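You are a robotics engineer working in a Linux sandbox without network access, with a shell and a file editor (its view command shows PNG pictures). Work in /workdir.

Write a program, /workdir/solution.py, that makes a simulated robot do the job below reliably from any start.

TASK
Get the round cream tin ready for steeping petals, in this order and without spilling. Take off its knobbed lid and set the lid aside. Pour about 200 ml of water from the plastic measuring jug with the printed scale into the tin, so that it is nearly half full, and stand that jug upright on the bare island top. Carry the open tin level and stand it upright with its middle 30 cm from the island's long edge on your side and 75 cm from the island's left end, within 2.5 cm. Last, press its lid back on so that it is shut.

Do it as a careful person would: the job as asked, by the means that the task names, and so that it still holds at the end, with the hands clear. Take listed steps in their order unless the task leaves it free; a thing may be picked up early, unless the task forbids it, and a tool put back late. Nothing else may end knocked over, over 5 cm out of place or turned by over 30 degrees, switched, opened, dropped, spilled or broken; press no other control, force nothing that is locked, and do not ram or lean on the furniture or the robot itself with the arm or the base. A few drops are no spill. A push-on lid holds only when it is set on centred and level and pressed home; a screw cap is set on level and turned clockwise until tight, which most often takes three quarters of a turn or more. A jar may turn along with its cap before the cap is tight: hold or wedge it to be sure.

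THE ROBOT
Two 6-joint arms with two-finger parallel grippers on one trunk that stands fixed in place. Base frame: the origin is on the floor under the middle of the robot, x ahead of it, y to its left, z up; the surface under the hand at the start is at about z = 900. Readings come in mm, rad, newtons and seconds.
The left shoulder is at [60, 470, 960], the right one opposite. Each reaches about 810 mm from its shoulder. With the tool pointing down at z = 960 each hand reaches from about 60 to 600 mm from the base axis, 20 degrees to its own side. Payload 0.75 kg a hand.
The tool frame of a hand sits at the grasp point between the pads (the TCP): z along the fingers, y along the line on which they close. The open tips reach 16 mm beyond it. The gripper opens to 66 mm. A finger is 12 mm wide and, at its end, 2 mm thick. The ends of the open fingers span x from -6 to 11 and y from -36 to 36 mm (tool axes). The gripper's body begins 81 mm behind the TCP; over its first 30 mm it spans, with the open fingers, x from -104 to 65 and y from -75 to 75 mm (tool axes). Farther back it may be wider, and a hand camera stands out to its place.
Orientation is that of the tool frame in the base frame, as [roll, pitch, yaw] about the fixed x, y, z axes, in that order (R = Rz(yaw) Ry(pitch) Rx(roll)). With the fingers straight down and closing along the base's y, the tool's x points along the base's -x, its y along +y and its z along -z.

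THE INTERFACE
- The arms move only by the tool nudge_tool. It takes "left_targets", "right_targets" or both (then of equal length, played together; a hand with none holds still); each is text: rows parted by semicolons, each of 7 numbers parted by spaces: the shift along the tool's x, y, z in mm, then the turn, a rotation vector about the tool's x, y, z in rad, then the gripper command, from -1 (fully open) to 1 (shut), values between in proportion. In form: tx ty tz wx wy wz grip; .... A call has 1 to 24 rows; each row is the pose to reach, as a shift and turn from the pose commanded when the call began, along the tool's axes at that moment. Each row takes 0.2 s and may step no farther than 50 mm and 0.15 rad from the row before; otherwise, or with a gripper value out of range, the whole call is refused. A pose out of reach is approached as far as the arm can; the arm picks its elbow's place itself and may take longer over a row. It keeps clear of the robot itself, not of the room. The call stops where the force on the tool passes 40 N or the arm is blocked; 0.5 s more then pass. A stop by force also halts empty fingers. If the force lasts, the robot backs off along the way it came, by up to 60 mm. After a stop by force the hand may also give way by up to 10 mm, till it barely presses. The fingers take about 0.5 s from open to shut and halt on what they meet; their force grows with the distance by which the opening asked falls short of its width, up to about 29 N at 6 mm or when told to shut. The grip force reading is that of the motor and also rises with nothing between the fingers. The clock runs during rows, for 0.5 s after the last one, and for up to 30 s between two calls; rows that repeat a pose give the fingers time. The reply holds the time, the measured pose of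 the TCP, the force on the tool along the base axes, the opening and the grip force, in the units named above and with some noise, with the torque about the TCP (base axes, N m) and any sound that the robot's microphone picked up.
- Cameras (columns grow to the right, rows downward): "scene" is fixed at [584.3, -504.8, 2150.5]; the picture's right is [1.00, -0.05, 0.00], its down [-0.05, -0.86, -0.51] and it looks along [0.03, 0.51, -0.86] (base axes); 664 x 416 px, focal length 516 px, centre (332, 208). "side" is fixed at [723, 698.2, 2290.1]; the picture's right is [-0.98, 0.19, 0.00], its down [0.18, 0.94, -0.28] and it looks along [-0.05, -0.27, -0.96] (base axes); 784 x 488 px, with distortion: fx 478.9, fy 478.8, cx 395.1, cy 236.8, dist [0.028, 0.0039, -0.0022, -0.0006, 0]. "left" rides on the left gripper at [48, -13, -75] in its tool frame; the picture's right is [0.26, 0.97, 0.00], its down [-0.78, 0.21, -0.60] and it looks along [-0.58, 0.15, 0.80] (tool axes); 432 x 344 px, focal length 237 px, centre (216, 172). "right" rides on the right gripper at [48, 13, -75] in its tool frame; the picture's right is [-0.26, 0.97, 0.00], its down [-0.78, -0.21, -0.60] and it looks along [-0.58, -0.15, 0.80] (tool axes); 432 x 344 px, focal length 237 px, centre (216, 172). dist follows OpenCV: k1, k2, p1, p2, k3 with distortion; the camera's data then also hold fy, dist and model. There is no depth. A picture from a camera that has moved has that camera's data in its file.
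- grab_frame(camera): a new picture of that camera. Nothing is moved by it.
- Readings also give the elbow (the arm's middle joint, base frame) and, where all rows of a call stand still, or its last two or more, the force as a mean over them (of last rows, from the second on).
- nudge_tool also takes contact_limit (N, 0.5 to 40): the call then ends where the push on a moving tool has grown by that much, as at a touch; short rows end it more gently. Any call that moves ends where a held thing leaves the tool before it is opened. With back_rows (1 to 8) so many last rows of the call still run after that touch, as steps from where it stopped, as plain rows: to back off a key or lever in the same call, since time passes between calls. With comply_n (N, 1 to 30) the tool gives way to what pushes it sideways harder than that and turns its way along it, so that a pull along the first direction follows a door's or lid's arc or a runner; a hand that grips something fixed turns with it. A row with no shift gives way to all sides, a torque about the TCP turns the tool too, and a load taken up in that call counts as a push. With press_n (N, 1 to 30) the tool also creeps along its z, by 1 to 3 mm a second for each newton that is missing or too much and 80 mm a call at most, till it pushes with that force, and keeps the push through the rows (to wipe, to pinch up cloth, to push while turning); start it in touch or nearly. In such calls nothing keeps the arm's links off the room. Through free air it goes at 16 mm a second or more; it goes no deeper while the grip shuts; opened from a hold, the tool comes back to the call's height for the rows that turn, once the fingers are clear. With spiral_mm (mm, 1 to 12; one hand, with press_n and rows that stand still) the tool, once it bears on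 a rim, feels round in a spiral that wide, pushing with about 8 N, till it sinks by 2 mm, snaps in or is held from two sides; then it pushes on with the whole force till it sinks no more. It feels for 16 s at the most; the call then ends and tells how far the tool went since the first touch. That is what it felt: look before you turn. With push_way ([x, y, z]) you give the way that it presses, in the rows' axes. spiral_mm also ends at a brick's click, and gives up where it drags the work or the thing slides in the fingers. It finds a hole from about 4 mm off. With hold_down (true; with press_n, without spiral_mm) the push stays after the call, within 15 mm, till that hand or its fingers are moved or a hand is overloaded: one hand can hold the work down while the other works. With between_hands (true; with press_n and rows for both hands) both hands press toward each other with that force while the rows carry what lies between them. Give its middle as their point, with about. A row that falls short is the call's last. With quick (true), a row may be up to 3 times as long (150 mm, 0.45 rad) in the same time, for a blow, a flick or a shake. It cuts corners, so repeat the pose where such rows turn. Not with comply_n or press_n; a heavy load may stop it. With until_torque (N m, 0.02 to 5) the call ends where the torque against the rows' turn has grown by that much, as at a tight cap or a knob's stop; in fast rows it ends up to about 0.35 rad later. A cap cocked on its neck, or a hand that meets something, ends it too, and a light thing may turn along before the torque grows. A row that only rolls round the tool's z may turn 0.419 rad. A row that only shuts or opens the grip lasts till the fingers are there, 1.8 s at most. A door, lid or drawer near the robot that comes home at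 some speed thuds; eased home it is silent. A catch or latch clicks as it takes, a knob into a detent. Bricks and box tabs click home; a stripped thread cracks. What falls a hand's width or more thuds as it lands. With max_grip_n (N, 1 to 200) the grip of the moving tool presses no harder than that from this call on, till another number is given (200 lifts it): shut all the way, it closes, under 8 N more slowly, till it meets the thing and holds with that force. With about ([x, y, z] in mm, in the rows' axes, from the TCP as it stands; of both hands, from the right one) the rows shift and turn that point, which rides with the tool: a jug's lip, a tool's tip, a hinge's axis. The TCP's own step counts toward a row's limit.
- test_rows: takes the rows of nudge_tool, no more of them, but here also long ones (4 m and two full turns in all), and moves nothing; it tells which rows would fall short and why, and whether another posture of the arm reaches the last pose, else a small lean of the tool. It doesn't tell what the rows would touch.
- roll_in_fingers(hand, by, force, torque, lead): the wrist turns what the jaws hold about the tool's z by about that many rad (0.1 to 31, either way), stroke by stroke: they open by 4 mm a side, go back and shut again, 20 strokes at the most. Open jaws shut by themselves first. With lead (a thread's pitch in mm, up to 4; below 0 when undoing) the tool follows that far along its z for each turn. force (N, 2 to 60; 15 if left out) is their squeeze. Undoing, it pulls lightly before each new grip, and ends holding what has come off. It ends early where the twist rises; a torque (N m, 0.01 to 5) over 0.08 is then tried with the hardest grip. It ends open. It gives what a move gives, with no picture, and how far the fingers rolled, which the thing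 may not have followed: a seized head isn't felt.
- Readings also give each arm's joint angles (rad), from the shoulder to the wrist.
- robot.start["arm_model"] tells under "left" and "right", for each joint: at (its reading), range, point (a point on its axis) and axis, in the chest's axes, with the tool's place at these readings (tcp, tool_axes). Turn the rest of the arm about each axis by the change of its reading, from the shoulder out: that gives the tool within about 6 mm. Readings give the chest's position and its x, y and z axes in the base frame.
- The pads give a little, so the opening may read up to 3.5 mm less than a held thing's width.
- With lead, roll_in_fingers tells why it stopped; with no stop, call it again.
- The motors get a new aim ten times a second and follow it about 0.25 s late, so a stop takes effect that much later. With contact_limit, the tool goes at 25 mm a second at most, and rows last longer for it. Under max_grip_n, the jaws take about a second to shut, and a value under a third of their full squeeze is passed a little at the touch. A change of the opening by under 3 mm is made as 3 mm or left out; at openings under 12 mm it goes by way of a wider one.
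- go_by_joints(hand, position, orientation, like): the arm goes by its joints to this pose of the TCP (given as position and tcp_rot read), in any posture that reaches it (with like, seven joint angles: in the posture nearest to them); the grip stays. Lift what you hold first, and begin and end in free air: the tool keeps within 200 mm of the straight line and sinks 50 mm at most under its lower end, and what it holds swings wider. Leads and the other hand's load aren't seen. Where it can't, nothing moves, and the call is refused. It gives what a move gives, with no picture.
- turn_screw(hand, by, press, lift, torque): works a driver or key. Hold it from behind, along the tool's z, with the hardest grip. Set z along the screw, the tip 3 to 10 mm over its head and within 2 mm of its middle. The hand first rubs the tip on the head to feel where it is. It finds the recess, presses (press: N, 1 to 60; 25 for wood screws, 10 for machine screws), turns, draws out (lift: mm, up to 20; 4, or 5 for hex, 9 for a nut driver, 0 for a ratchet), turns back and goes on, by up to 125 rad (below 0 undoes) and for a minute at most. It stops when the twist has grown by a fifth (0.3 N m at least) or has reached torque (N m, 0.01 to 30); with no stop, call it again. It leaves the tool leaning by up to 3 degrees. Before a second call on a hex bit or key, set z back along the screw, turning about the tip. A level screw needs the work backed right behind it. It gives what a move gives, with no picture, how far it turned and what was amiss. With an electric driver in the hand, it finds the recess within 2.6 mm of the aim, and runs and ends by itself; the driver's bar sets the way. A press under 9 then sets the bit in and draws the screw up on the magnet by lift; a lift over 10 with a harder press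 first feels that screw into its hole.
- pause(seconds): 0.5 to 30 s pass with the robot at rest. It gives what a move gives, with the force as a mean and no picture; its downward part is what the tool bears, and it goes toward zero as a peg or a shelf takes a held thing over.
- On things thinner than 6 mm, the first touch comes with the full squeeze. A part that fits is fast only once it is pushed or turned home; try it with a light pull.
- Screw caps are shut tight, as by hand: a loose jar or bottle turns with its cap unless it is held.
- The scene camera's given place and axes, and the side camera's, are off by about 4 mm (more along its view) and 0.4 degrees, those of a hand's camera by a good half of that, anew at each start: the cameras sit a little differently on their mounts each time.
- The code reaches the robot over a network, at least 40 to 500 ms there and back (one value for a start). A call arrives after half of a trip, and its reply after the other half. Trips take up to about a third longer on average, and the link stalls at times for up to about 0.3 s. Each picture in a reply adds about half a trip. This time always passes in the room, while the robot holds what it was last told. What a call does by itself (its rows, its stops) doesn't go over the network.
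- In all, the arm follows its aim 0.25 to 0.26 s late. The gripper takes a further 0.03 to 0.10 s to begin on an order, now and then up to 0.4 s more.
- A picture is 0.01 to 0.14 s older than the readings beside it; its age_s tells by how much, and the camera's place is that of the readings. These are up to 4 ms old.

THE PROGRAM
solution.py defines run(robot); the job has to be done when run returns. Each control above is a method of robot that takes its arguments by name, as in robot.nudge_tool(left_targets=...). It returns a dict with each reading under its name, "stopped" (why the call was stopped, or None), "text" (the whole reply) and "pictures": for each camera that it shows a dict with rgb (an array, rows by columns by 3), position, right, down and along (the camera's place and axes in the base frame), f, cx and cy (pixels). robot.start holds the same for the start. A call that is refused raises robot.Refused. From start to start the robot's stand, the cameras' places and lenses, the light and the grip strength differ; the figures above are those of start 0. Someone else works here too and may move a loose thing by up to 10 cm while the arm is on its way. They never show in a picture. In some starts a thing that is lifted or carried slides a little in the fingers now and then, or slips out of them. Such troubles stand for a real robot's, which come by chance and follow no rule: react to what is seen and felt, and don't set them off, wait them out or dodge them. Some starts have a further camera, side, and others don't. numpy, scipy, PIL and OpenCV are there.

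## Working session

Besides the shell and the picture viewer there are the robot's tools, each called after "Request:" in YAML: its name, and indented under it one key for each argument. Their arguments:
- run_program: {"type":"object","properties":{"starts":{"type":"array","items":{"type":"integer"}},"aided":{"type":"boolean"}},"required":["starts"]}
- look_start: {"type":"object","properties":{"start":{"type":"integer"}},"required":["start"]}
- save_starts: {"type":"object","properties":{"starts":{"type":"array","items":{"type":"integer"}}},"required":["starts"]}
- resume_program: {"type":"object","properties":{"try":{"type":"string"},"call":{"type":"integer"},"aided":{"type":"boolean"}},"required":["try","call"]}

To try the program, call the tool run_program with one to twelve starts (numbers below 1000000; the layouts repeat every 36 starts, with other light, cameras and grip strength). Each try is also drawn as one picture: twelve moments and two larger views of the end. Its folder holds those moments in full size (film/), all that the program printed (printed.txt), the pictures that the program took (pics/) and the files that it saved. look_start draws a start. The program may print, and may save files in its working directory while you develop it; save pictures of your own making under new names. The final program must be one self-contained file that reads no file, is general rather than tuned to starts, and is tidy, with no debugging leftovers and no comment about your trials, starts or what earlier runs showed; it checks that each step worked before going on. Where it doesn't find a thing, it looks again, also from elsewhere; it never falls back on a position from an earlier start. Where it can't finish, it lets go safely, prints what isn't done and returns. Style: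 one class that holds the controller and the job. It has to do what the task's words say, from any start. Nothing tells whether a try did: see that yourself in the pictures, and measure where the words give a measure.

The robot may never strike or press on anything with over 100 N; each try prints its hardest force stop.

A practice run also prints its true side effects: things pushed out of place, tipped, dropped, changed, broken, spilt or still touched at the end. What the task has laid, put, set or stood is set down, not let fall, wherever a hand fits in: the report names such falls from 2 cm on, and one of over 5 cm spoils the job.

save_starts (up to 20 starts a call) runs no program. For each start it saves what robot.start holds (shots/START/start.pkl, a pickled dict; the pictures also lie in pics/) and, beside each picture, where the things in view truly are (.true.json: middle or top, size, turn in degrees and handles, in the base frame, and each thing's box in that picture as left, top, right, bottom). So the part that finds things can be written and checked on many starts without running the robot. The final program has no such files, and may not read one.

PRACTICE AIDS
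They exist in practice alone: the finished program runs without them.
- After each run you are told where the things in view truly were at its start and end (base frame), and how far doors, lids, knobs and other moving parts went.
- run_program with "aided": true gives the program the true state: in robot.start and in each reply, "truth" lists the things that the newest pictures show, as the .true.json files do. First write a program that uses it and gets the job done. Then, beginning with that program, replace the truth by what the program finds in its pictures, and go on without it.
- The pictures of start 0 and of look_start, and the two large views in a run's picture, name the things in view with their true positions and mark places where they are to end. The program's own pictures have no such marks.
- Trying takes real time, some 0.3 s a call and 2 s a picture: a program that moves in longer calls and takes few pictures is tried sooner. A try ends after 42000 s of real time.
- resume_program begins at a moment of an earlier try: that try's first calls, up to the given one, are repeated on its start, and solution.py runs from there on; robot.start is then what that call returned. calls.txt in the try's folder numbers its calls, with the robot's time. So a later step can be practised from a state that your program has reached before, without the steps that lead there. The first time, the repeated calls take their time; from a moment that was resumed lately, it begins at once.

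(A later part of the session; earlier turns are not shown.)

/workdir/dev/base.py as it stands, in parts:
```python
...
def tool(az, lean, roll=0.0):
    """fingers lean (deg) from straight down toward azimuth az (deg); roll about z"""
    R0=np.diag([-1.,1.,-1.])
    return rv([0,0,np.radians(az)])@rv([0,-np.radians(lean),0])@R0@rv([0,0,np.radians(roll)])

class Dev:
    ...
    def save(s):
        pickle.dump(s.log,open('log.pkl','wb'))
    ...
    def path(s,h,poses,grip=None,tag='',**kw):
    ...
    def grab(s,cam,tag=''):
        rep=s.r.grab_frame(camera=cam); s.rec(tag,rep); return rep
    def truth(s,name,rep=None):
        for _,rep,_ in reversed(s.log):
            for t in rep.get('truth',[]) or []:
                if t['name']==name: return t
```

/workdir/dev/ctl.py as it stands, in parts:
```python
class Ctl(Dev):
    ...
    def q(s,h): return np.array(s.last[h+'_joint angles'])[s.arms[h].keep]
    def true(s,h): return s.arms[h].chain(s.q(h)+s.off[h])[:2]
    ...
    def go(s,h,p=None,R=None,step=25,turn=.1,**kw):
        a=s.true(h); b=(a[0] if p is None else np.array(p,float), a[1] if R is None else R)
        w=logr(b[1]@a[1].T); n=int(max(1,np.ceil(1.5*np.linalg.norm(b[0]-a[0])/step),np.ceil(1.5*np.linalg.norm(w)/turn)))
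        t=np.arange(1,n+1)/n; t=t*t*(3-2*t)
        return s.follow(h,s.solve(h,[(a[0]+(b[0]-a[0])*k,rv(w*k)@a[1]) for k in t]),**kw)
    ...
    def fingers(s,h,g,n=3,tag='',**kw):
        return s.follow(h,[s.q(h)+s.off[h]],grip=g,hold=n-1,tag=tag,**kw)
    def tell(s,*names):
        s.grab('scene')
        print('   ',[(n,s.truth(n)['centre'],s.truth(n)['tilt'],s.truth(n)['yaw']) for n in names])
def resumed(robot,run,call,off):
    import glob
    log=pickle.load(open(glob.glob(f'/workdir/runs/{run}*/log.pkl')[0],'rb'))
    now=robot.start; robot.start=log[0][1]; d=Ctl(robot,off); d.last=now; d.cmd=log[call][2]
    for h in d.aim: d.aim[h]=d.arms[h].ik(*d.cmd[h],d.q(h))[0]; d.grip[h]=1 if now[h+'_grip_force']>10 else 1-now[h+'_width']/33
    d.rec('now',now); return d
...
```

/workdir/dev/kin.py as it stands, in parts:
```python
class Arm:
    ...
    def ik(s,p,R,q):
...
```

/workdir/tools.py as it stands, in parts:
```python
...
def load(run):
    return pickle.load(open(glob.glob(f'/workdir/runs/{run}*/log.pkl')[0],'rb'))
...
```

View /workdir/v/s.png

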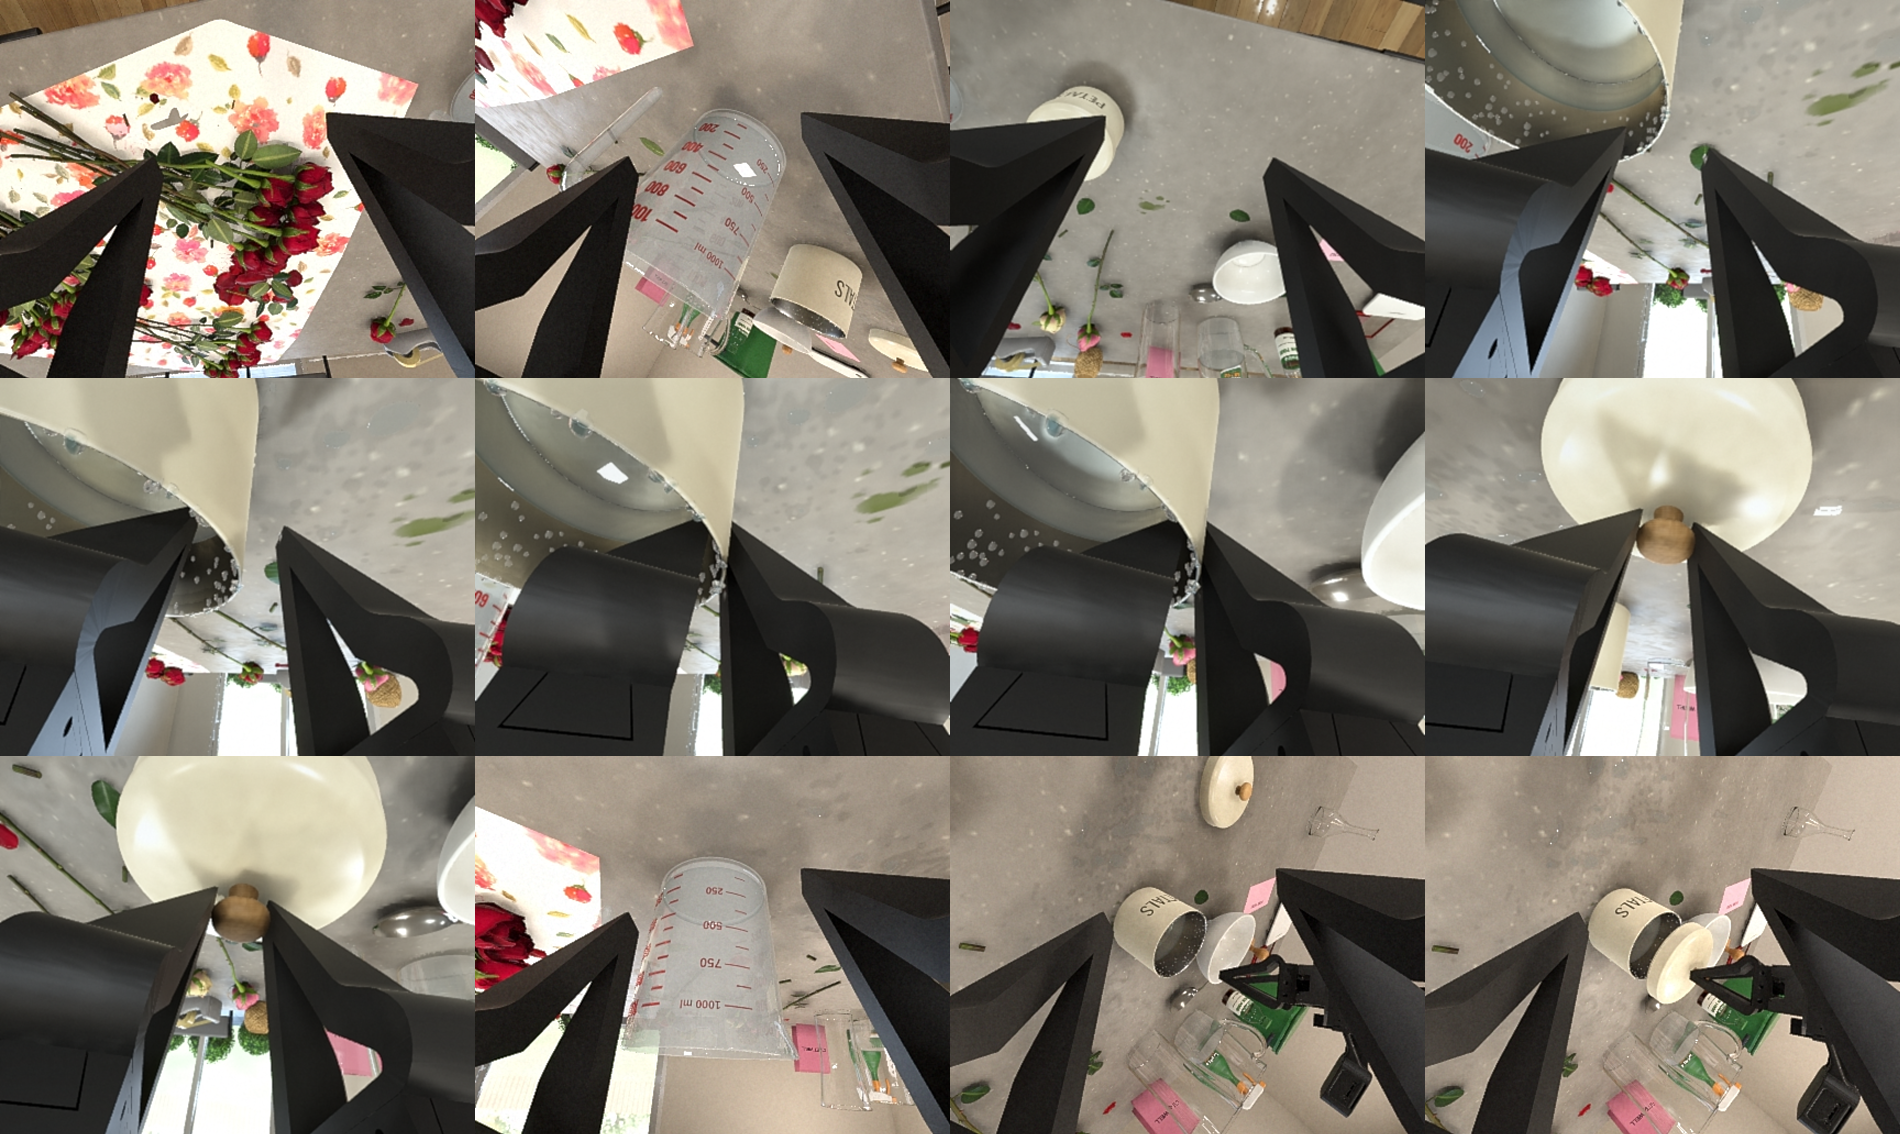

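```bash
cd /workdir && ls -la && ls dev runs && cat mk.sh && cat dev/base.py dev/kin.py dev/more.py dev/ctl.py
```

```text
total 108
drwxr-xr-x  8 agent agent  4096 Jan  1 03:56 .
drwxr-xr-x 22 root  root   4096 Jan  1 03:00 ..
drwxr-xr-x  2 agent agent  4096 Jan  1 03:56 dev
-rw-r--r--  1 agent agent  2107 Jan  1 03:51 errm.py
-rw-r--r--  1 agent agent  1124 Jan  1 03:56 errm2.py
-rw-r--r--  1 agent agent   754 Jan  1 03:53 fr.py
-rw-r--r--  1 agent agent   682 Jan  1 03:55 fr2.py
-rw-r--r--  1 agent agent  2657 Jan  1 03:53 geo.py
-rw-r--r--  1 agent agent  1594 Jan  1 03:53 geo1.py
-rwxr-xr-x  1 agent agent    44 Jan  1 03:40 mk.sh
-rw-r--r--  1 agent agent   438 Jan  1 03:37 mont.py
-rw-r--r--  1 agent agent   735 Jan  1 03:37 ov.py
drwxr-xr-x  2 agent agent  4096 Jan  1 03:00 pics
-rw-r--r--  1 agent agent  4515 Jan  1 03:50 plane.py
drwxr-xr-x 11 agent agent  4096 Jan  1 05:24 runs
-rw-r--r--  1 agent agent  4188 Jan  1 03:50 sfm.py
-rw-r--r--  1 agent agent   638 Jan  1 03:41 sheet.py
drwxr-xr-x 42 agent agent  4096 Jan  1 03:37 shots
-rw-r--r--  1 agent agent 11695 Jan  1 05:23 solution.py
drwxr-xr-x  3 agent agent  4096 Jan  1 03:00 start0
-rw-r--r--  1 agent agent  1959 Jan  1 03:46 tools.py
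drwxr-xr-x  2 agent agent  4096 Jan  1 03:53 v
-rw-r--r--  1 agent agent   783 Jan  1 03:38 zoom.py
dev:
base.py
ctl.py
e1.py
kin.py
more.py

runs:
003_start0
004_start0
004_start2
005_start0
006_start0
007_start0
008_start0
009_start0
010_start0
#!/bin/bash
cat "$@" > /workdir/solution.py
import numpy as np, cv2, pickle, time
from scipy.spatial.transform import Rotation as Rot
np.set_printoptions(precision=1, suppress=True, linewidth=160)

def unit(v):
    v=np.asarray(v,float); return v/np.linalg.norm(v)
def rv(v): return Rot.from_rotvec(np.asarray(v,float)).as_matrix()
def logr(R): return Rot.from_matrix(R).as_rotvec()
def tool(az, lean, roll=0.0):
    """fingers lean (deg) from straight down toward azimuth az (deg); roll about z"""
    R0=np.diag([-1.,1.,-1.])
    return rv([0,0,np.radians(az)])@rv([0,-np.radians(lean),0])@R0@rv([0,0,np.radians(roll)])

class Dev:
    def __init__(s, robot):
        s.r=robot; s.last=robot.start; s.log=[]
        s.cmd={h:s.pose(h) for h in('left','right')}
        s.grip={h:-1.0 for h in('left','right')}
        s.rec('start',robot.start)
    def rec(s,tag,rep):
        s.log.append((tag,rep,{h:(c[0].copy(),c[1].copy()) for h,c in s.cmd.items()}))
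    def save(s):
        pickle.dump(s.log,open('log.pkl','wb'))
    def pose(s,h):
        return np.array(s.last[h+'_position'],float), Rot.from_euler('xyz',s.last[h+'_tcp_rot']).as_matrix()
    def show(s,tag,h):
        p,R=s.pose(h); L=s.last
        print(f"{tag} t={L['time_s']} {h} p={p} err={p-s.cmd[h][0]} rerr={np.degrees(logr(R@s.cmd[h][1].T))} F={L[h+'_force']} T={L[h+'_wrist_torque']} w={L[h+'_width']} g={L[h+'_grip_force']} stop={L['stopped']}")
    def rows(s,h,poses,grips):
        p0,R0=s.cmd[h]
        return '; '.join(' '.join(f'{x:.4f}' for x in [*(R0.T@(p-p0)),*logr(R0.T@R),g]) for (p,R),g in zip(poses,grips))
    def path(s,h,poses,grip=None,tag='',**kw):
        if grip is not None: s.grip[h]=grip
        for i in range(0,len(poses),24):
            part=poses[i:i+24]
            rep=s.r.nudge_tool(**{h+'_targets':s.rows(h,part,[s.grip[h]]*len(part))},**kw)
            s.last=rep; s.cmd[h]=part[-1]
            s.rec(tag,rep)
            if rep['stopped']:
                s.show(tag,h); s.cmd[h]=s.pose(h); return rep
        s.show(tag,h)
        return rep
    def line(s,a,b,step,turn):
        w=logr(b[1]@a[1].T)
        n=int(max(1,np.ceil(np.linalg.norm(b[0]-a[0])/step),np.ceil(np.linalg.norm(w)/turn)))
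        return [(a[0]+(b[0]-a[0])*k/n, rv(w*k/n)@a[1]) for k in range(1,n+1)]
    def move(s,h,p=None,R=None,grip=None,step=30,turn=0.12,hold=0,tag='',**kw):
        p=s.cmd[h][0] if p is None else np.array(p,float); R=s.cmd[h][1] if R is None else R
        return s.path(h,s.line(s.cmd[h],(p,R),step,turn)+[(p,R)]*hold,grip,tag,**kw)
    def grab(s,cam,tag=''):
        rep=s.r.grab_frame(camera=cam); s.rec(tag,rep); return rep
    def truth(s,name,rep=None):
        for _,rep,_ in reversed(s.log):
            for t in rep.get('truth',[]) or []:
                if t['name']==name: return t
class Arm:
    """Kinematics of one arm, from the start's arm model."""
    def __init__(s, model, chest, chest_axes):
        A=np.array(chest_axes,float).T
        keep=[i for i,a in enumerate(model['axis']) if np.linalg.norm(a)>.5]
        s.keep=keep
        s.q0=np.array(model['at'])[keep]; s.lim=np.array(model['range'])[keep]
        s.pt=np.array(model['point'])[keep]@A.T+chest
        s.ax=np.array([unit(a) for a in np.array(model['axis'])[keep]@A.T])
        s.p0=A@np.array(model['tcp'])+chest
        u,_,vt=np.linalg.svd(A@np.array(model['tool_axes']).T); s.R0=u@vt
        s.shoulder=s.pt[1]
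    def chain(s,q):
        R=np.eye(3); t=np.zeros(3); pts=[]; axes=[]
        for a,p,d in zip(s.ax,s.pt,q-s.q0):
            pts.append(R@p+t); axes.append(R@a)
            Q=cv2.Rodrigues(a*d)[0]; t=R@(p-Q@p)+t; R=R@Q
        return R@s.p0+t, R@s.R0, np.array(pts), np.array(axes)
    def jac(s,q):
        p,R,pts,axes=s.chain(q)
        return p,R,np.vstack([np.cross(axes,p-pts).T,axes.T])
    def ik(s,p,R,q):
        q=np.array(q,float); W=np.array([1,1,1,200,200,200.])
        for _ in range(60):
            p1,R1,J=s.jac(q); e=np.r_[p-p1,logr(R@R1.T)]*W
            if np.linalg.norm(e)<.05: break
            J=J*W[:,None]; dq=np.linalg.solve(J.T@J+25*np.eye(6),J.T@e)
            q=np.clip(q+dq*min(1,.4/np.abs(dq).max()),s.lim[:,0]+.05,s.lim[:,1]-.05)
        return q,np.linalg.norm(e)
def setup(d):
    st=d.r.start if hasattr(d,'r') else d
    arms={h:Arm(st['arm_model'][h],np.array(st['chest position']),st['chest axes']) for h in('left','right')}
    return arms
CAM={'left':(np.array([48,-13,-75.]),np.array([[.26,.97,0],[-.78,.21,-.6],[-.58,.15,.8]]).T),
     'right':(np.array([48,13,-75.]),np.array([[-.26,.97,0],[-.78,-.21,-.6],[-.58,-.15,.8]]).T)}
for _h in CAM:
    _u,_,_v=np.linalg.svd(CAM[_h][1]); CAM[_h]=(CAM[_h][0],_u@_v)
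def lookat(arm,h,C,T,q0,zmin=990):
    z=unit(np.array(T,float)-C); x=unit(np.cross(z,[0.01,0.02,1])); best=None
    for spin in np.radians(np.arange(0,360,15)):
        Rc=np.c_[x,np.cross(z,x),z]@rv([0,0,spin]); R=Rc@CAM[h][1].T; p=C-R@CAM[h][0]
        q,e=arm.ik(p,R,q0)
        if e>1 or q[4]<.35 or abs(q[3])>1.9: continue
        cost=np.sum((q-q0)**2*[1,1,1,1,1,.5])+3*(R[2,2]+1)**2
        if best is None or cost<best[0]: best=(cost,p,R,q)
    return best
def jpath(arm,q0,q1):
    n=2
    while True:
        P=[arm.chain(q0+(q1-q0)*k/n)[:2] for k in range(n+1)]
        if all(np.linalg.norm(a[0]-b[0])<35 and np.linalg.norm(logr(a[1]@b[1].T))<.13 for a,b in zip(P,P[1:])): return P[1:]
        n+=1
class Ctl(Dev):
    def __init__(s,robot,off=None):
        s.r=robot; s.last=robot.start; s.log=[]; s.verbose=True
        s.arms=setup(s); H=('left','right')
        s.off={h:np.radians(off[h]) if off else np.zeros(6) for h in H}
        s.aim={h:s.q(h) for h in H}; s.cmd={h:s.arms[h].chain(s.aim[h])[:2] for h in H}
        s.grip={h:-1.0 for h in H}
        s.lag={h:np.radians([[-.15,-1.8,-.4,-.25,-.4,-.2],[.15,.45,.4,.25,.3,.2]]) for h in H}
        s.rec('start',robot.start)
    def q(s,h): return np.array(s.last[h+'_joint angles'])[s.arms[h].keep]
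    def true(s,h): return s.arms[h].chain(s.q(h)+s.off[h])[:2]
    def follow(s,h,Q,grip=None,hold=1,tag='',**kw):
        """Q: true joint path"""
        arm=s.arms[h]; q=s.q(h); comp=s.aim[h]-q; way=np.zeros(6,int); aims=[]; q_start=q
        for qd in Q:
            qd=qd-s.off[h]; dq=qd-q; mv=np.abs(dq)>np.radians(.1); way=np.where(mv,np.sign(dq),way).astype(int)
            want=np.where(way==0,comp,s.lag[h][(way>0).astype(int),range(6)])
            comp=comp+np.clip(want-comp,-.015,.015); q=np.where(mv,qd,q); aims.append(q+comp)
        while np.abs(want-comp).max()>1e-6:
            comp=comp+np.clip(want-comp,-.015,.015); aims.append(q+comp)
        aims+=[aims[-1]]*hold
        show=s.show; s.show=lambda *a:None
        rep=s.path(h,[arm.chain(a)[:2] for a in aims],grip,tag,**kw); s.show=show
        s.aim[h]=s.q(h) if rep['stopped'] else aims[-1]
        if rep['stopped']: s.cmd[h]=arm.chain(s.aim[h])[:2]
        else:
            seen=s.aim[h]-s.q(h)
            for j in range(6):
                if way[j]: k=int(way[j]>0); s.lag[h][k,j]+=.5*(seen[j]-s.lag[h][k,j])
        pd,Rd=arm.chain(Q[-1])[:2]; p,R=s.true(h)
        if s.verbose and tag: print(f"{tag} t={rep['time_s']} p={p} err={p-pd} rerr={np.degrees(logr(R@Rd.T))} lag={np.degrees(s.aim[h]-s.q(h))} F={rep[h+'_force']} w={rep[h+'_width']} g={rep[h+'_grip_force']} {rep['stopped'] or ''} {[l for l in rep['text'].split(chr(10)) if 'sound' in l or 'hear' in l] or ''}")
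        return rep
    def solve(s,h,poses):
        q=s.q(h)+s.off[h]; Q=[]
        for p,R in poses:
            q,e=s.arms[h].ik(p,R,q); Q.append(q)
            if e>2: print('unreachable',p,e)
        return Q
    def go(s,h,p=None,R=None,step=25,turn=.1,**kw):
        a=s.true(h); b=(a[0] if p is None else np.array(p,float), a[1] if R is None else R)
        w=logr(b[1]@a[1].T); n=int(max(1,np.ceil(1.5*np.linalg.norm(b[0]-a[0])/step),np.ceil(1.5*np.linalg.norm(w)/turn)))
        t=np.arange(1,n+1)/n; t=t*t*(3-2*t)
        return s.follow(h,s.solve(h,[(a[0]+(b[0]-a[0])*k,rv(w*k)@a[1]) for k in t]),**kw)
    def swing(s,h,p,R,**kw):
        arm=s.arms[h]; q0=s.q(h)+s.off[h]; q1,e=arm.ik(np.array(p,float),R,q0)
        if e>2: print('unreachable',p,e)
        n=int(1.5*len(jpath(arm,q0,q1)))+1; t=np.arange(1,n+1)/n; t=t*t*(3-2*t)
        return s.follow(h,[q0+(q1-q0)*k for k in t],**kw)
    def settle(s,h,p,R,tol=1.5,n=3,tag=''):
        for _ in range(n):
            if np.linalg.norm(s.true(h)[0]-p)<tol: break
            s.go(h,p,R,tag=tag)
    def fingers(s,h,g,n=3,tag='',**kw):
        return s.follow(h,[s.q(h)+s.off[h]],grip=g,hold=n-1,tag=tag,**kw)
    def tell(s,*names):
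        s.grab('scene')
        print('   ',[(n,s.truth(n)['centre'],s.truth(n)['tilt'],s.truth(n)['yaw']) for n in names])
def resumed(robot,run,call,off):
    import glob
    log=pickle.load(open(glob.glob(f'/workdir/runs/{run}*/log.pkl')[0],'rb'))
    now=robot.start; robot.start=log[0][1]; d=Ctl(robot,off); d.last=now; d.cmd=log[call][2]
    for h in d.aim: d.aim[h]=d.arms[h].ik(*d.cmd[h],d.q(h))[0]; d.grip[h]=1 if now[h+'_grip_force']>10 else 1-now[h+'_width']/33
    d.rec('now',now); return d
def Rz(a): return rv([0,0,np.radians(a)])
def Ry(a): return rv([0,np.radians(a),0])
```

```bash
cd /workdir && cat dev/e1.py tools.py geo.py sheet.py zoom.py
```

```text
OFF={'left':[-0.61,0.13,-0.18,1.34,0.87,-2.03],'right':[-0.28,-0.96,1.35,1.06,-1.17,-1.88]}
def run(robot):
    d=resumed(robot,'009',106,OFF); L='left'; H='right'
    try:
        d.tell('measuring jug'); t=d.truth('measuring jug'); RJ=Rz(t['yaw']+180)@Ry(t['tilt']); J=np.array(t['centre'])-RJ@[-14,0,72.5]
        p,R=d.true(H); gp=RJ.T@(p-J); gR=RJ.T@R
        at=lambda z:(np.array([410,-151,900+z])+Rz(90)@gp,Rz(90)@gR)
        d.go(H,*at(30),step=15,tag='over'); d.tell('measuring jug'); d.go(H,*at(8),step=6,tag='low'); d.tell('measuring jug')
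        d.go(H,*at(-3),step=4,tag='down'); d.tell('measuring jug')
        d.fingers(H,.1,tag='open'); d.tell('measuring jug'); p,R=d.true(H); d.go(H,p-R[:,2]*70,step=15); d.tell('measuring jug')
        d.fingers(H,-1)
        J=np.array([410,-151,960.])
        for az,el,r in[(-150,25,240),(-175,25,230)]:
            a,e=np.radians([az,el]); b=lookat(d.arms[H],H,J+r*np.array([np.cos(a)*np.cos(e),np.sin(a)*np.cos(e),np.sin(e)]),J,d.q(H)); d.swing(H,b[1],b[2]); d.grab(H)
        d.swing(H,[300,-250,1150],tool(45,10))
        T=np.array([410,70,900.]); az=-45; R=tool(az,25); side=Rz(az)@[0,1,0]; p=T+side*47+[0,0,66]
        d.swing(L,p+[0,0,70],R,grip=0); d.go(L,p+[0,0,38],R); d.grab(L); d.go(L,p,R,step=10,tag='in'); d.settle(L,p,R); d.grab(L); d.tell('petal tin')
        d.fingers(L,1,tag='grip'); d.grab(L); d.tell('petal tin'); d.go(L,p+[0,0,35],R,step=8,tag='lift'); d.grab(L); d.tell('petal tin')
        G=np.array([550,200,900.]); az=-33; R=tool(az,25); side=Rz(az)@[0,1,0]; p=G+side*47+[0,0,66]
        d.go(L,p+[0,0,35],R,step=12,tag='carry'); d.grab(L); d.tell('petal tin'); d.go(L,p+[0,0,-3],R,step=6,tag='down'); d.tell('petal tin')
        d.fingers(L,0); d.go(L,p+[0,0,80],R,step=12); d.tell('petal tin','lid'); d.fingers(L,-1)
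        T=np.array(d.truth('petal tin')['centre'])+[0,0,40]; a,e=np.radians([-128,32]); b=lookat(d.arms[H],H,T+330*np.array([np.cos(a)*np.cos(e),np.sin(a)*np.cos(e),np.sin(e)]),T,d.q(H)); d.swing(H,b[1],b[2],tag='watch'); d.grab(H)
        k=np.array(d.truth('lid')['handles'][0])+[-2,0,4]; R=tool(-24,25)
        d.go(L,k+[0,0,130],R); d.go(L,k+[0,0,40],R,grip=-.5); d.grab(L); d.go(L,k,R,step=10); d.settle(L,k,R); d.fingers(L,1,tag='grip'); d.grab(L)
        d.go(L,k+[0,0,120],R); R=tool(-30,25); d.go(L,T+[0,0,80],R,tag='over'); d.grab(L); d.grab(H); d.tell('lid')
        p=d.true(L)[0]; p[:2]+=T[:2]-d.truth('lid')['centre'][:2]; p[2]-=22; d.go(L,p,R,step=8,tag='near'); d.grab(L); d.grab(H); d.tell('lid','petal tin')
    finally: d.save()
import pickle,json,glob,sys
exec(open('/workdir/dev/base.py').read()); exec(open('/workdir/dev/kin.py').read())
def load(run):
    return pickle.load(open(glob.glob(f'/workdir/runs/{run}*/log.pkl')[0],'rb'))
def pics(log,cam):
    out=[];last=None
    for tag,rep,cmd in log:
        if 'left_position' in rep: last=rep
        if cam in rep.get('pictures',{}): out.append((rep['pictures'][cam],last,rep.get('truth'),tag))
    return out
def proj(c,P):
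    X=(np.asarray(P,float)-c['position'])@np.array([c['right'],c['down'],c['along']]).T
    x=X[...,0]/X[...,2]; y=X[...,1]/X[...,2]
    if 'dist' in c:
        k1,k2,p1,p2,k3=c['dist']; r2=x*x+y*y; g=1+r2*(k1+r2*(k2+r2*k3))
        x,y=x*g+2*p1*x*y+p2*(r2+2*x*x), y*g+p1*(r2+2*y*y)+2*p2*x*y
    return np.stack([c['cx']+c['f']*x,c['cy']+c.get('fy',c['f'])*y],-1)
def circ(c,r,n=72):
    a=np.linspace(0,2*np.pi,n); return np.array(c,float)+r*np.c_[np.cos(a),np.sin(a),0*a]
def canvas(c,sc=2):
    return cv2.resize(c['rgb'][:,:,::-1].copy(),None,fx=sc,fy=sc,interpolation=cv2.INTER_CUBIC)
def draw(im,uv,sc=2,col=(0,255,0),dots=False,off=0.0):
    uv=np.clip(np.nan_to_num(np.asarray(uv)),-2000,2000)
    pts=np.round(((uv+off+.5)*sc-.5)*16).astype(np.int32)
    if dots:
        for p in pts.reshape(-1,2): cv2.circle(im,(int(p[0]),int(p[1])),16,col,-1,cv2.LINE_AA,4)
    else: cv2.polylines(im,[pts],False,col,1,cv2.LINE_AA,4)
def sheet(ims,cols,out='/workdir/v/s.png'):
    H=max(i.shape[0] for i in ims); W=max(i.shape[1] for i in ims)
    ims=[cv2.copyMakeBorder(i,0,H-i.shape[0],0,W-i.shape[1],0) for i in ims]
    while len(ims)%cols: ims.append(ims[0]*0)
    cv2.imwrite(out,np.vstack([np.hstack(ims[i:i+cols]) for i in range(0,len(ims),cols)]))
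def start(n): return pickle.load(open(f'/workdir/shots/{n}/start.pkl','rb'))
def truths(n):
    T={}
    for f in glob.glob(f'/workdir/shots/{n}/pics/*.true.json'):
        for t in json.load(open(f))['things']: T.setdefault(t['name'],t)
    return T
from tools import *
V,C,R,cnt,C0,R0=pickle.load(open('v/pl006.pkl','rb'))
O=np.array([410,0,900.])
def cams(g=(-6,-.3,.14,-.86)):
    Q=rv([0,0,-np.radians(g[2])]); out=[]
    for (h,c,_),Ci,Ri in zip(V,C,R):
        c=dict(c); Rn=Q@Ri; c.update(position=O+Q@(Ci-O-[g[0],g[1],0])/(1+g[3]/100),right=Rn[:,0],down=Rn[:,1],along=Rn[:,2],cx=215.5,cy=171.5); out.append(c)
    return out
def crop(c,P,size=420,pad=12):
    uv=proj(c,P); lo=np.maximum(uv.min(0)-pad,0); hi=np.minimum(uv.max(0)+pad,[432,344]); sc=size/(hi-lo).max()
    c=dict(c); A=np.array([[sc,0,-lo[0]*sc],[0,sc,-lo[1]*sc]]); c['rgb']=cv2.warpAffine(c['rgb'],A,(size,size),flags=cv2.INTER_CUBIC)
    c['f']*=sc; c['cx']=(c['cx']-lo[0])*sc; c['cy']=(c['cy']-lo[1])*sc
    return c
def fingermask(h):
    G=np.array([c['rgb'].mean(2) for hh,c,_ in V if hh==h]); return cv2.erode((np.percentile(G,80,axis=0)>75).astype(np.uint8),np.ones((7,7)))
FM={h:fingermask(h) for h in('left','right')}
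def profiles(c,P,T,L,mask=None):
    uv=proj(c,P); t=proj(c,P+T*.5)-uv; t/=np.linalg.norm(t,axis=1,keepdims=True)+1e-9; n=np.c_[t[:,1],-t[:,0]]
    s=np.arange(-L-2,L+2.01,.5); im=c['rgb'].astype(np.float32); acc=0
    for k in(-1.5,-.5,.5,1.5):
        g=(uv[:,None]+n[:,None]*s[None,:,None]+t[:,None]*k).astype(np.float32); acc=acc+cv2.remap(im,g,None,cv2.INTER_LINEAR,borderMode=cv2.BORDER_REPLICATE)/4
    ok=(uv[:,0]>4)&(uv[:,1]>4)&(uv[:,0]<427)&(uv[:,1]<339)
    if mask is not None: ok&=cv2.remap(mask,uv[:,None].astype(np.float32),None,cv2.INTER_NEAREST)[:,0]>0
    return uv,n,s,acc,ok
def measure(c,P,T,kind,L,mask=None):
    uv,n,s,a,ok=profiles(c,P,T,L,mask); g=a.mean(2)
    if kind=='ridge': r=g[:,4:-4]-np.maximum(g[:,:-8],g[:,8:])*.5-(g[:,:-8]+g[:,8:])*.25
    elif kind=='dark': r=-g[:,4:-4]+(g[:,:-8]+g[:,8:])*.5
    else: r=np.linalg.norm(a[:,6:-2]-a[:,2:-6],axis=2)/1.7
    s=s[4:-4]; k=np.clip(np.argmax(r,1),1,len(s)-2); i=np.arange(len(k)); den=r[i,k-1]-2*r[i,k]+r[i,k+1]
    d=s[k]+.25*np.clip((r[i,k-1]-r[i,k+1])/np.minimum(den,-1e-6),-1,1)
    return uv+n*d[:,None],n,ok&(r[i,k]>4)&(np.abs(d)<L-.6)
def ring(c0,r,z,a):
    return np.c_[c0[0]+r*np.cos(a),c0[1]+r*np.sin(a),900+z+0*a],np.c_[-np.sin(a),np.cos(a),0*a]
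def sides(cam,c0,r0,z0,r1,z1,n=12):
    D=cam['position']-[c0[0],c0[1],900]; k=(r1-r0)/(z1-z0); re=r0+k*(D[2]-z0); cs=np.clip(re/np.hypot(*D[:2]),-1,1); a0=np.arctan2(D[1],D[0]); P=[];T=[]
    for a in(a0+np.arccos(cs),a0-np.arccos(cs)):
        t=np.linspace(0,1,n); r=r0+(r1-r0)*t
        P.append(np.c_[c0[0]+r*np.cos(a),c0[1]+r*np.sin(a),900+z0+(z1-z0)*t]); T.append(np.tile([k*np.cos(a),k*np.sin(a),1],(n,1)))
    return np.vstack(P),np.vstack(T),abs(cs)<.95
import sys,glob,cv2,numpy as np,os
# sheet.py out cols scale files...
out=sys.argv[1]; cols=int(sys.argv[2]); sc=float(sys.argv[3]); fs=sys.argv[4:]
ims=[]
for f in fs:
    im=cv2.imread(f); im=cv2.resize(im,None,fx=sc,fy=sc,interpolation=cv2.INTER_CUBIC if sc>1 else cv2.INTER_AREA)
    cv2.putText(im,os.path.basename(f)[:-4],(5,18),0,0.55,(0,255,255),2); ims.append(im)
H=max(i.shape[0] for i in ims); W=max(i.shape[1] for i in ims)
ims=[cv2.copyMakeBorder(i,0,H-i.shape[0],0,W-i.shape[1],0) for i in ims]
while len(ims)%cols: ims.append(ims[0]*0)
cv2.imwrite(out,np.vstack([np.hstack(ims[i:i+cols]) for i in range(0,len(ims),cols)]))
import pickle,numpy as np,cv2,sys,json
name=sys.argv[1]; out=sys.argv[2]; cam=sys.argv[3]; ss=list(map(int,sys.argv[4:]))
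ims=[]
for s in ss:
    d=pickle.load(open(f'shots/{s}/start.pkl','rb'))
    im=d['pictures'][cam]['rgb'][:,:,::-1].copy()
    t=[t for t in json.load(open(f'shots/{s}/pics/000_{cam}.true.json'))['things'] if t['name']==name]
    if not t or 'box' not in t[0]: continue
    b=t[0]['box']; cx=(b[0]+b[2])//2; cy=(b[1]+b[3])//2
    im=cv2.copyMakeBorder(im,50,50,50,50,cv2.BORDER_CONSTANT)
    c=cv2.resize(im[cy:cy+100,cx:cx+100],(400,400),interpolation=cv2.INTER_CUBIC)
    cv2.putText(c,str(s),(5,25),0,0.9,(0,255,255),2)
    ims.append(c)
while len(ims)%4: ims.append(ims[0]*0)
cv2.imwrite(out,np.vstack([np.hstack(ims[i:i+4]) for i in range(0,len(ims),4)]))
```

View /workdir/start0/pics/000_scene.png

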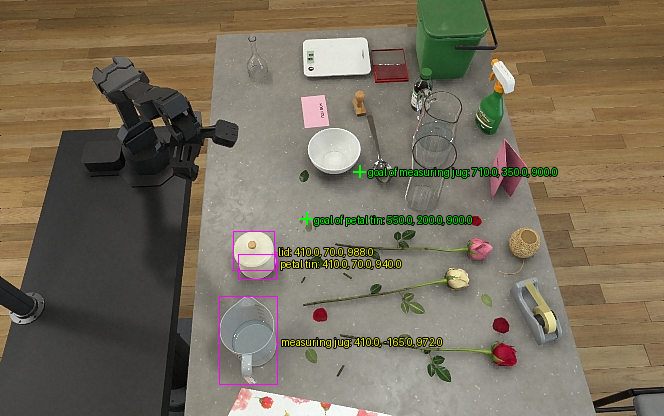

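```bash
cd /workdir && tail -30 runs/010_start0/calls.txt && cat runs/010_start0/printed.txt | tail -30 && python3 -c "
from tools import *
log=load('010'); print(len(log)); print([ (i,t) for i,(t,r,c) in enumerate(log)][-12:])
print(log[-5][1]['text'][:1500])
"
```

```text
136 155.3 s nudge_tool
137 156.1 s nudge_tool
138 156.3 s grab_frame
139 156.4 s grab_frame
140 158.8 s nudge_tool
141 158.9 s grab_frame
142 161.1 s nudge_tool
143 164.1 s nudge_tool
144 164.2 s grab_frame
145 165.6 s nudge_tool
146 169.9 s nudge_tool
147 169.9 s grab_frame
148 173.6 s nudge_tool
149 175.5 s nudge_tool
150 175.6 s grab_frame
151 177.8 s nudge_tool
152 178.8 s nudge_tool
153 179.7 s nudge_tool
154 180.7 s nudge_tool
155 182.2 s nudge_tool
156 182.2 s grab_frame
157 184.6 s nudge_tool
158 188.2 s nudge_tool
159 188.3 s grab_frame
160 188.3 s grab_frame
161 188.4 s grab_frame
162 190.4 s nudge_tool
163 190.5 s grab_frame
164 190.6 s grab_frame
165 190.9 s grab_frame
    [('measuring jug', [505.0, -62.0, 1016.0], 8, -55.0)]
over t=120.4 p=[ 404.6 -246.1 1019. ] err=[ 0.7 -1.3  0.4] rerr=[-0.9 -0.5  0.3] lag=[ 0.1 -1.8  0.2  0.7  0.1  0.3] F=[11.4, 10.5, -3.6] w=9.2 g=28.9  
    [('measuring jug', [410.0, -164.0, 1003.0], 1, -90.0)]
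low t=122.5 p=[ 402.9 -243.6  993.9] err=[-1.   1.2 -2.7] rerr=[-0.7  0.3  0.6] lag=[-0.   0.2  0.2  0.1 -0.3  1. ] F=[0.4, 3.7, 4.1] w=9.2 g=29.0  
    [('measuring jug', [408.0, -162.0, 978.0], 1, -89.0)]
down t=124.1 p=[ 404.4 -245.3  987.1] err=[ 0.5 -0.6  1.4] rerr=[ 0.3 -0.2 -0.2] lag=[-0.   0.5  0.3  0.3 -0.2  0.4] F=[-1.6, 2.3, 8.2] w=9.2 g=28.6  
    [('measuring jug', [411.0, -163.0, 973.0], 1, -90.0)]
open t=125.6 p=[ 404.3 -245.   984.3] err=[-0.1  0.3 -2.8] rerr=[-0.1  0.3  0. ] lag=[-0.   0.1  0.2  0.3 -0.1  0.3] F=[-1.2, 0.6, 5.0] w=29.2 g=0.0  
    [('measuring jug', [410.0, -162.0, 972.0], 0, -90.0)]
    [('measuring jug', [410.0, -162.0, 972.0], 0, -90.0)]
in t=145.7 p=[442.9 101.9 966. ] err=[-0.4 -1.4 -0. ] rerr=[ 0.1 -0.4 -0.1] lag=[ 0.1  0.6  0.3  0.1 -0.  -0. ] F=[1.7, -0.6, 6.2] w=32.6 g=0.0  
    [('petal tin', [410.0, 70.0, 940.0], 0, -90.0)]
grip t=147.3 p=[441.8 101.  965.4] err=[-1.1 -0.9 -0.6] rerr=[-0.4  0.3  0.1] lag=[ 0.1  0.6  0.2 -0.4  0.1 -0. ] F=[3.0, -3.2, 9.1] w=4.8 g=29.1  
    [('petal tin', [408.0, 73.0, 940.0], 0, -93.0)]
lift t=149.7 p=[442.5 105.3 991.1] err=[-0.7  2.1 -9.9] rerr=[ 1.4  0.7 -0.4] lag=[-0.1 -2.5 -0.8  0.  -0.   0.4] F=[0.1, -0.7, -14.8] w=4.8 g=29.5  
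    [('petal tin', [409.0, 79.0, 964.0], 2, -94.0)]
carry t=156.1 p=[575.1 239.7 992.4] err=[-0.5  0.3 -8.6] rerr=[ 0.1  1.3 -0.2] lag=[ 0.1 -0.4 -0.5 -0.3 -0.4  0.5] F=[-10.6, 4.9, -3.3] w=4.8 g=29.3  
    [('petal tin', [548.0, 204.0, 966.0], 1, -82.0)]
down t=158.8 p=[577.2 238.5 964.9] err=[ 1.6 -0.9  1.9] rerr=[-0.3  0.1  0.2] lag=[ 0.3 -0.3  1.1 -0.4 -0.7  0.2] F=[12.0, -2.7, 12.8] w=4.8 g=28.7  
    [('petal tin', [550.0, 203.0, 940.0], 0, -82.0)]
    [('petal tin', [551.0, 203.0, 940.0], 0, -82.0), ('lid', [374.0, 329.0, 922.0], 0, -65.0)]
watch t=169.9 p=[ 422.6   43.2 1105.1] err=[ 1.1 -0.7  0.2] rerr=[-0.3 -0.3 -0.2] lag=[-0.1 -0.1  0.   1.2 -0.5 -0.2] F=[-9.9, -11.5, -2.9] w=66.0 g=0.1  
grip t=182.2 p=[373.1 328.7 945.2] err=[0.7 0.9 0.8] rerr=[-0.3 -0.2  0.4] lag=[ 0.   0.9  0.4 -1.   0.2  0.7] F=[1.9, -3.1, 13.0] w=20.1 g=29.4  
over t=188.2 p=[ 551.   202.  1057.1] err=[-0.  -1.  -2.9] rerr=[-0.3  0.4  0.3] lag=[ 0.4  0.5 -0.8 -0.3  0.6  0.1] F=[-21.7, 12.1, -10.8] w=20.1 g=29.0  
    [('lid', [552.0, 202.0, 1034.0], 1, -72.0)]
near t=190.4 p=[ 551.7  204.  1028.5] err=[ 1.8  1.  -6.6] rerr=[0.7 0.6 0. ] lag=[ 0.4 -2.   0.7 -0.6 -0.4  0.4] F=[19.1, -9.2, 4.8] w=20.1 g=28.7  
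    [('lid', [552.0, 204.0, 1007.0], 1, -72.0), ('petal tin', [551.0, 203.0, 940.0], 0, -82.0)]
61
[(49, ''), (50, 'grip'), (51, ''), (52, ''), (53, 'over'), (54, ''), (55, ''), (56, ''), (57, 'near'), (58, ''), (59, ''), (60, '')]
taken
```

```bash
cd /workdir && cat > dev/e1.py <<'EOF'
OFF={'left':[-0.61,0.13,-0.18,1.34,0.87,-2.03],'right':[-0.28,-0.96,1.35,1.06,-1.17,-1.88]}
def run(robot):
    d=resumed(robot,'010',57,OFF); L='left'; H='right'
    try:
        d.tell('lid','petal tin'); print(d.truth('lid')); print(d.truth('petal tin'))
        R=tool(-30,25)
        p=d.true(L)[0].copy(); p[:2]+=np.array(d.truth('petal tin')['centre'][:2])-d.truth('lid')['centre'][:2]
        for z in [1022,1016,1010,1004]:
            p[2]=z; d.go(L,p,R,step=4,tag=f'z{z}'); d.tell('lid','petal tin'); d.grab(H)
        print(d.last['text'])
        for k in range(4):
            p0,R0=d.cmd[L]; d.path(L,[(p0-[0,0,4],R0)]*3,tag='push'); d.tell('lid','petal tin'); print([l for l in d.last['text'].split('\n') if 'hear' in l])
        d.grab(H)
        d.aim[L]=d.arms[L].ik(*d.cmd[L],d.q(L))[0]
        d.fingers(L,-.5,tag='open'); d.go(L,p+[0,0,80],R); d.tell('lid','petal tin'); d.grab(H); d.grab(L)
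    finally: d.save()
EOF
./mk.sh dev/base.py dev/kin.py dev/more.py dev/ctl.py dev/e1.py
```

```text
(no output)
```

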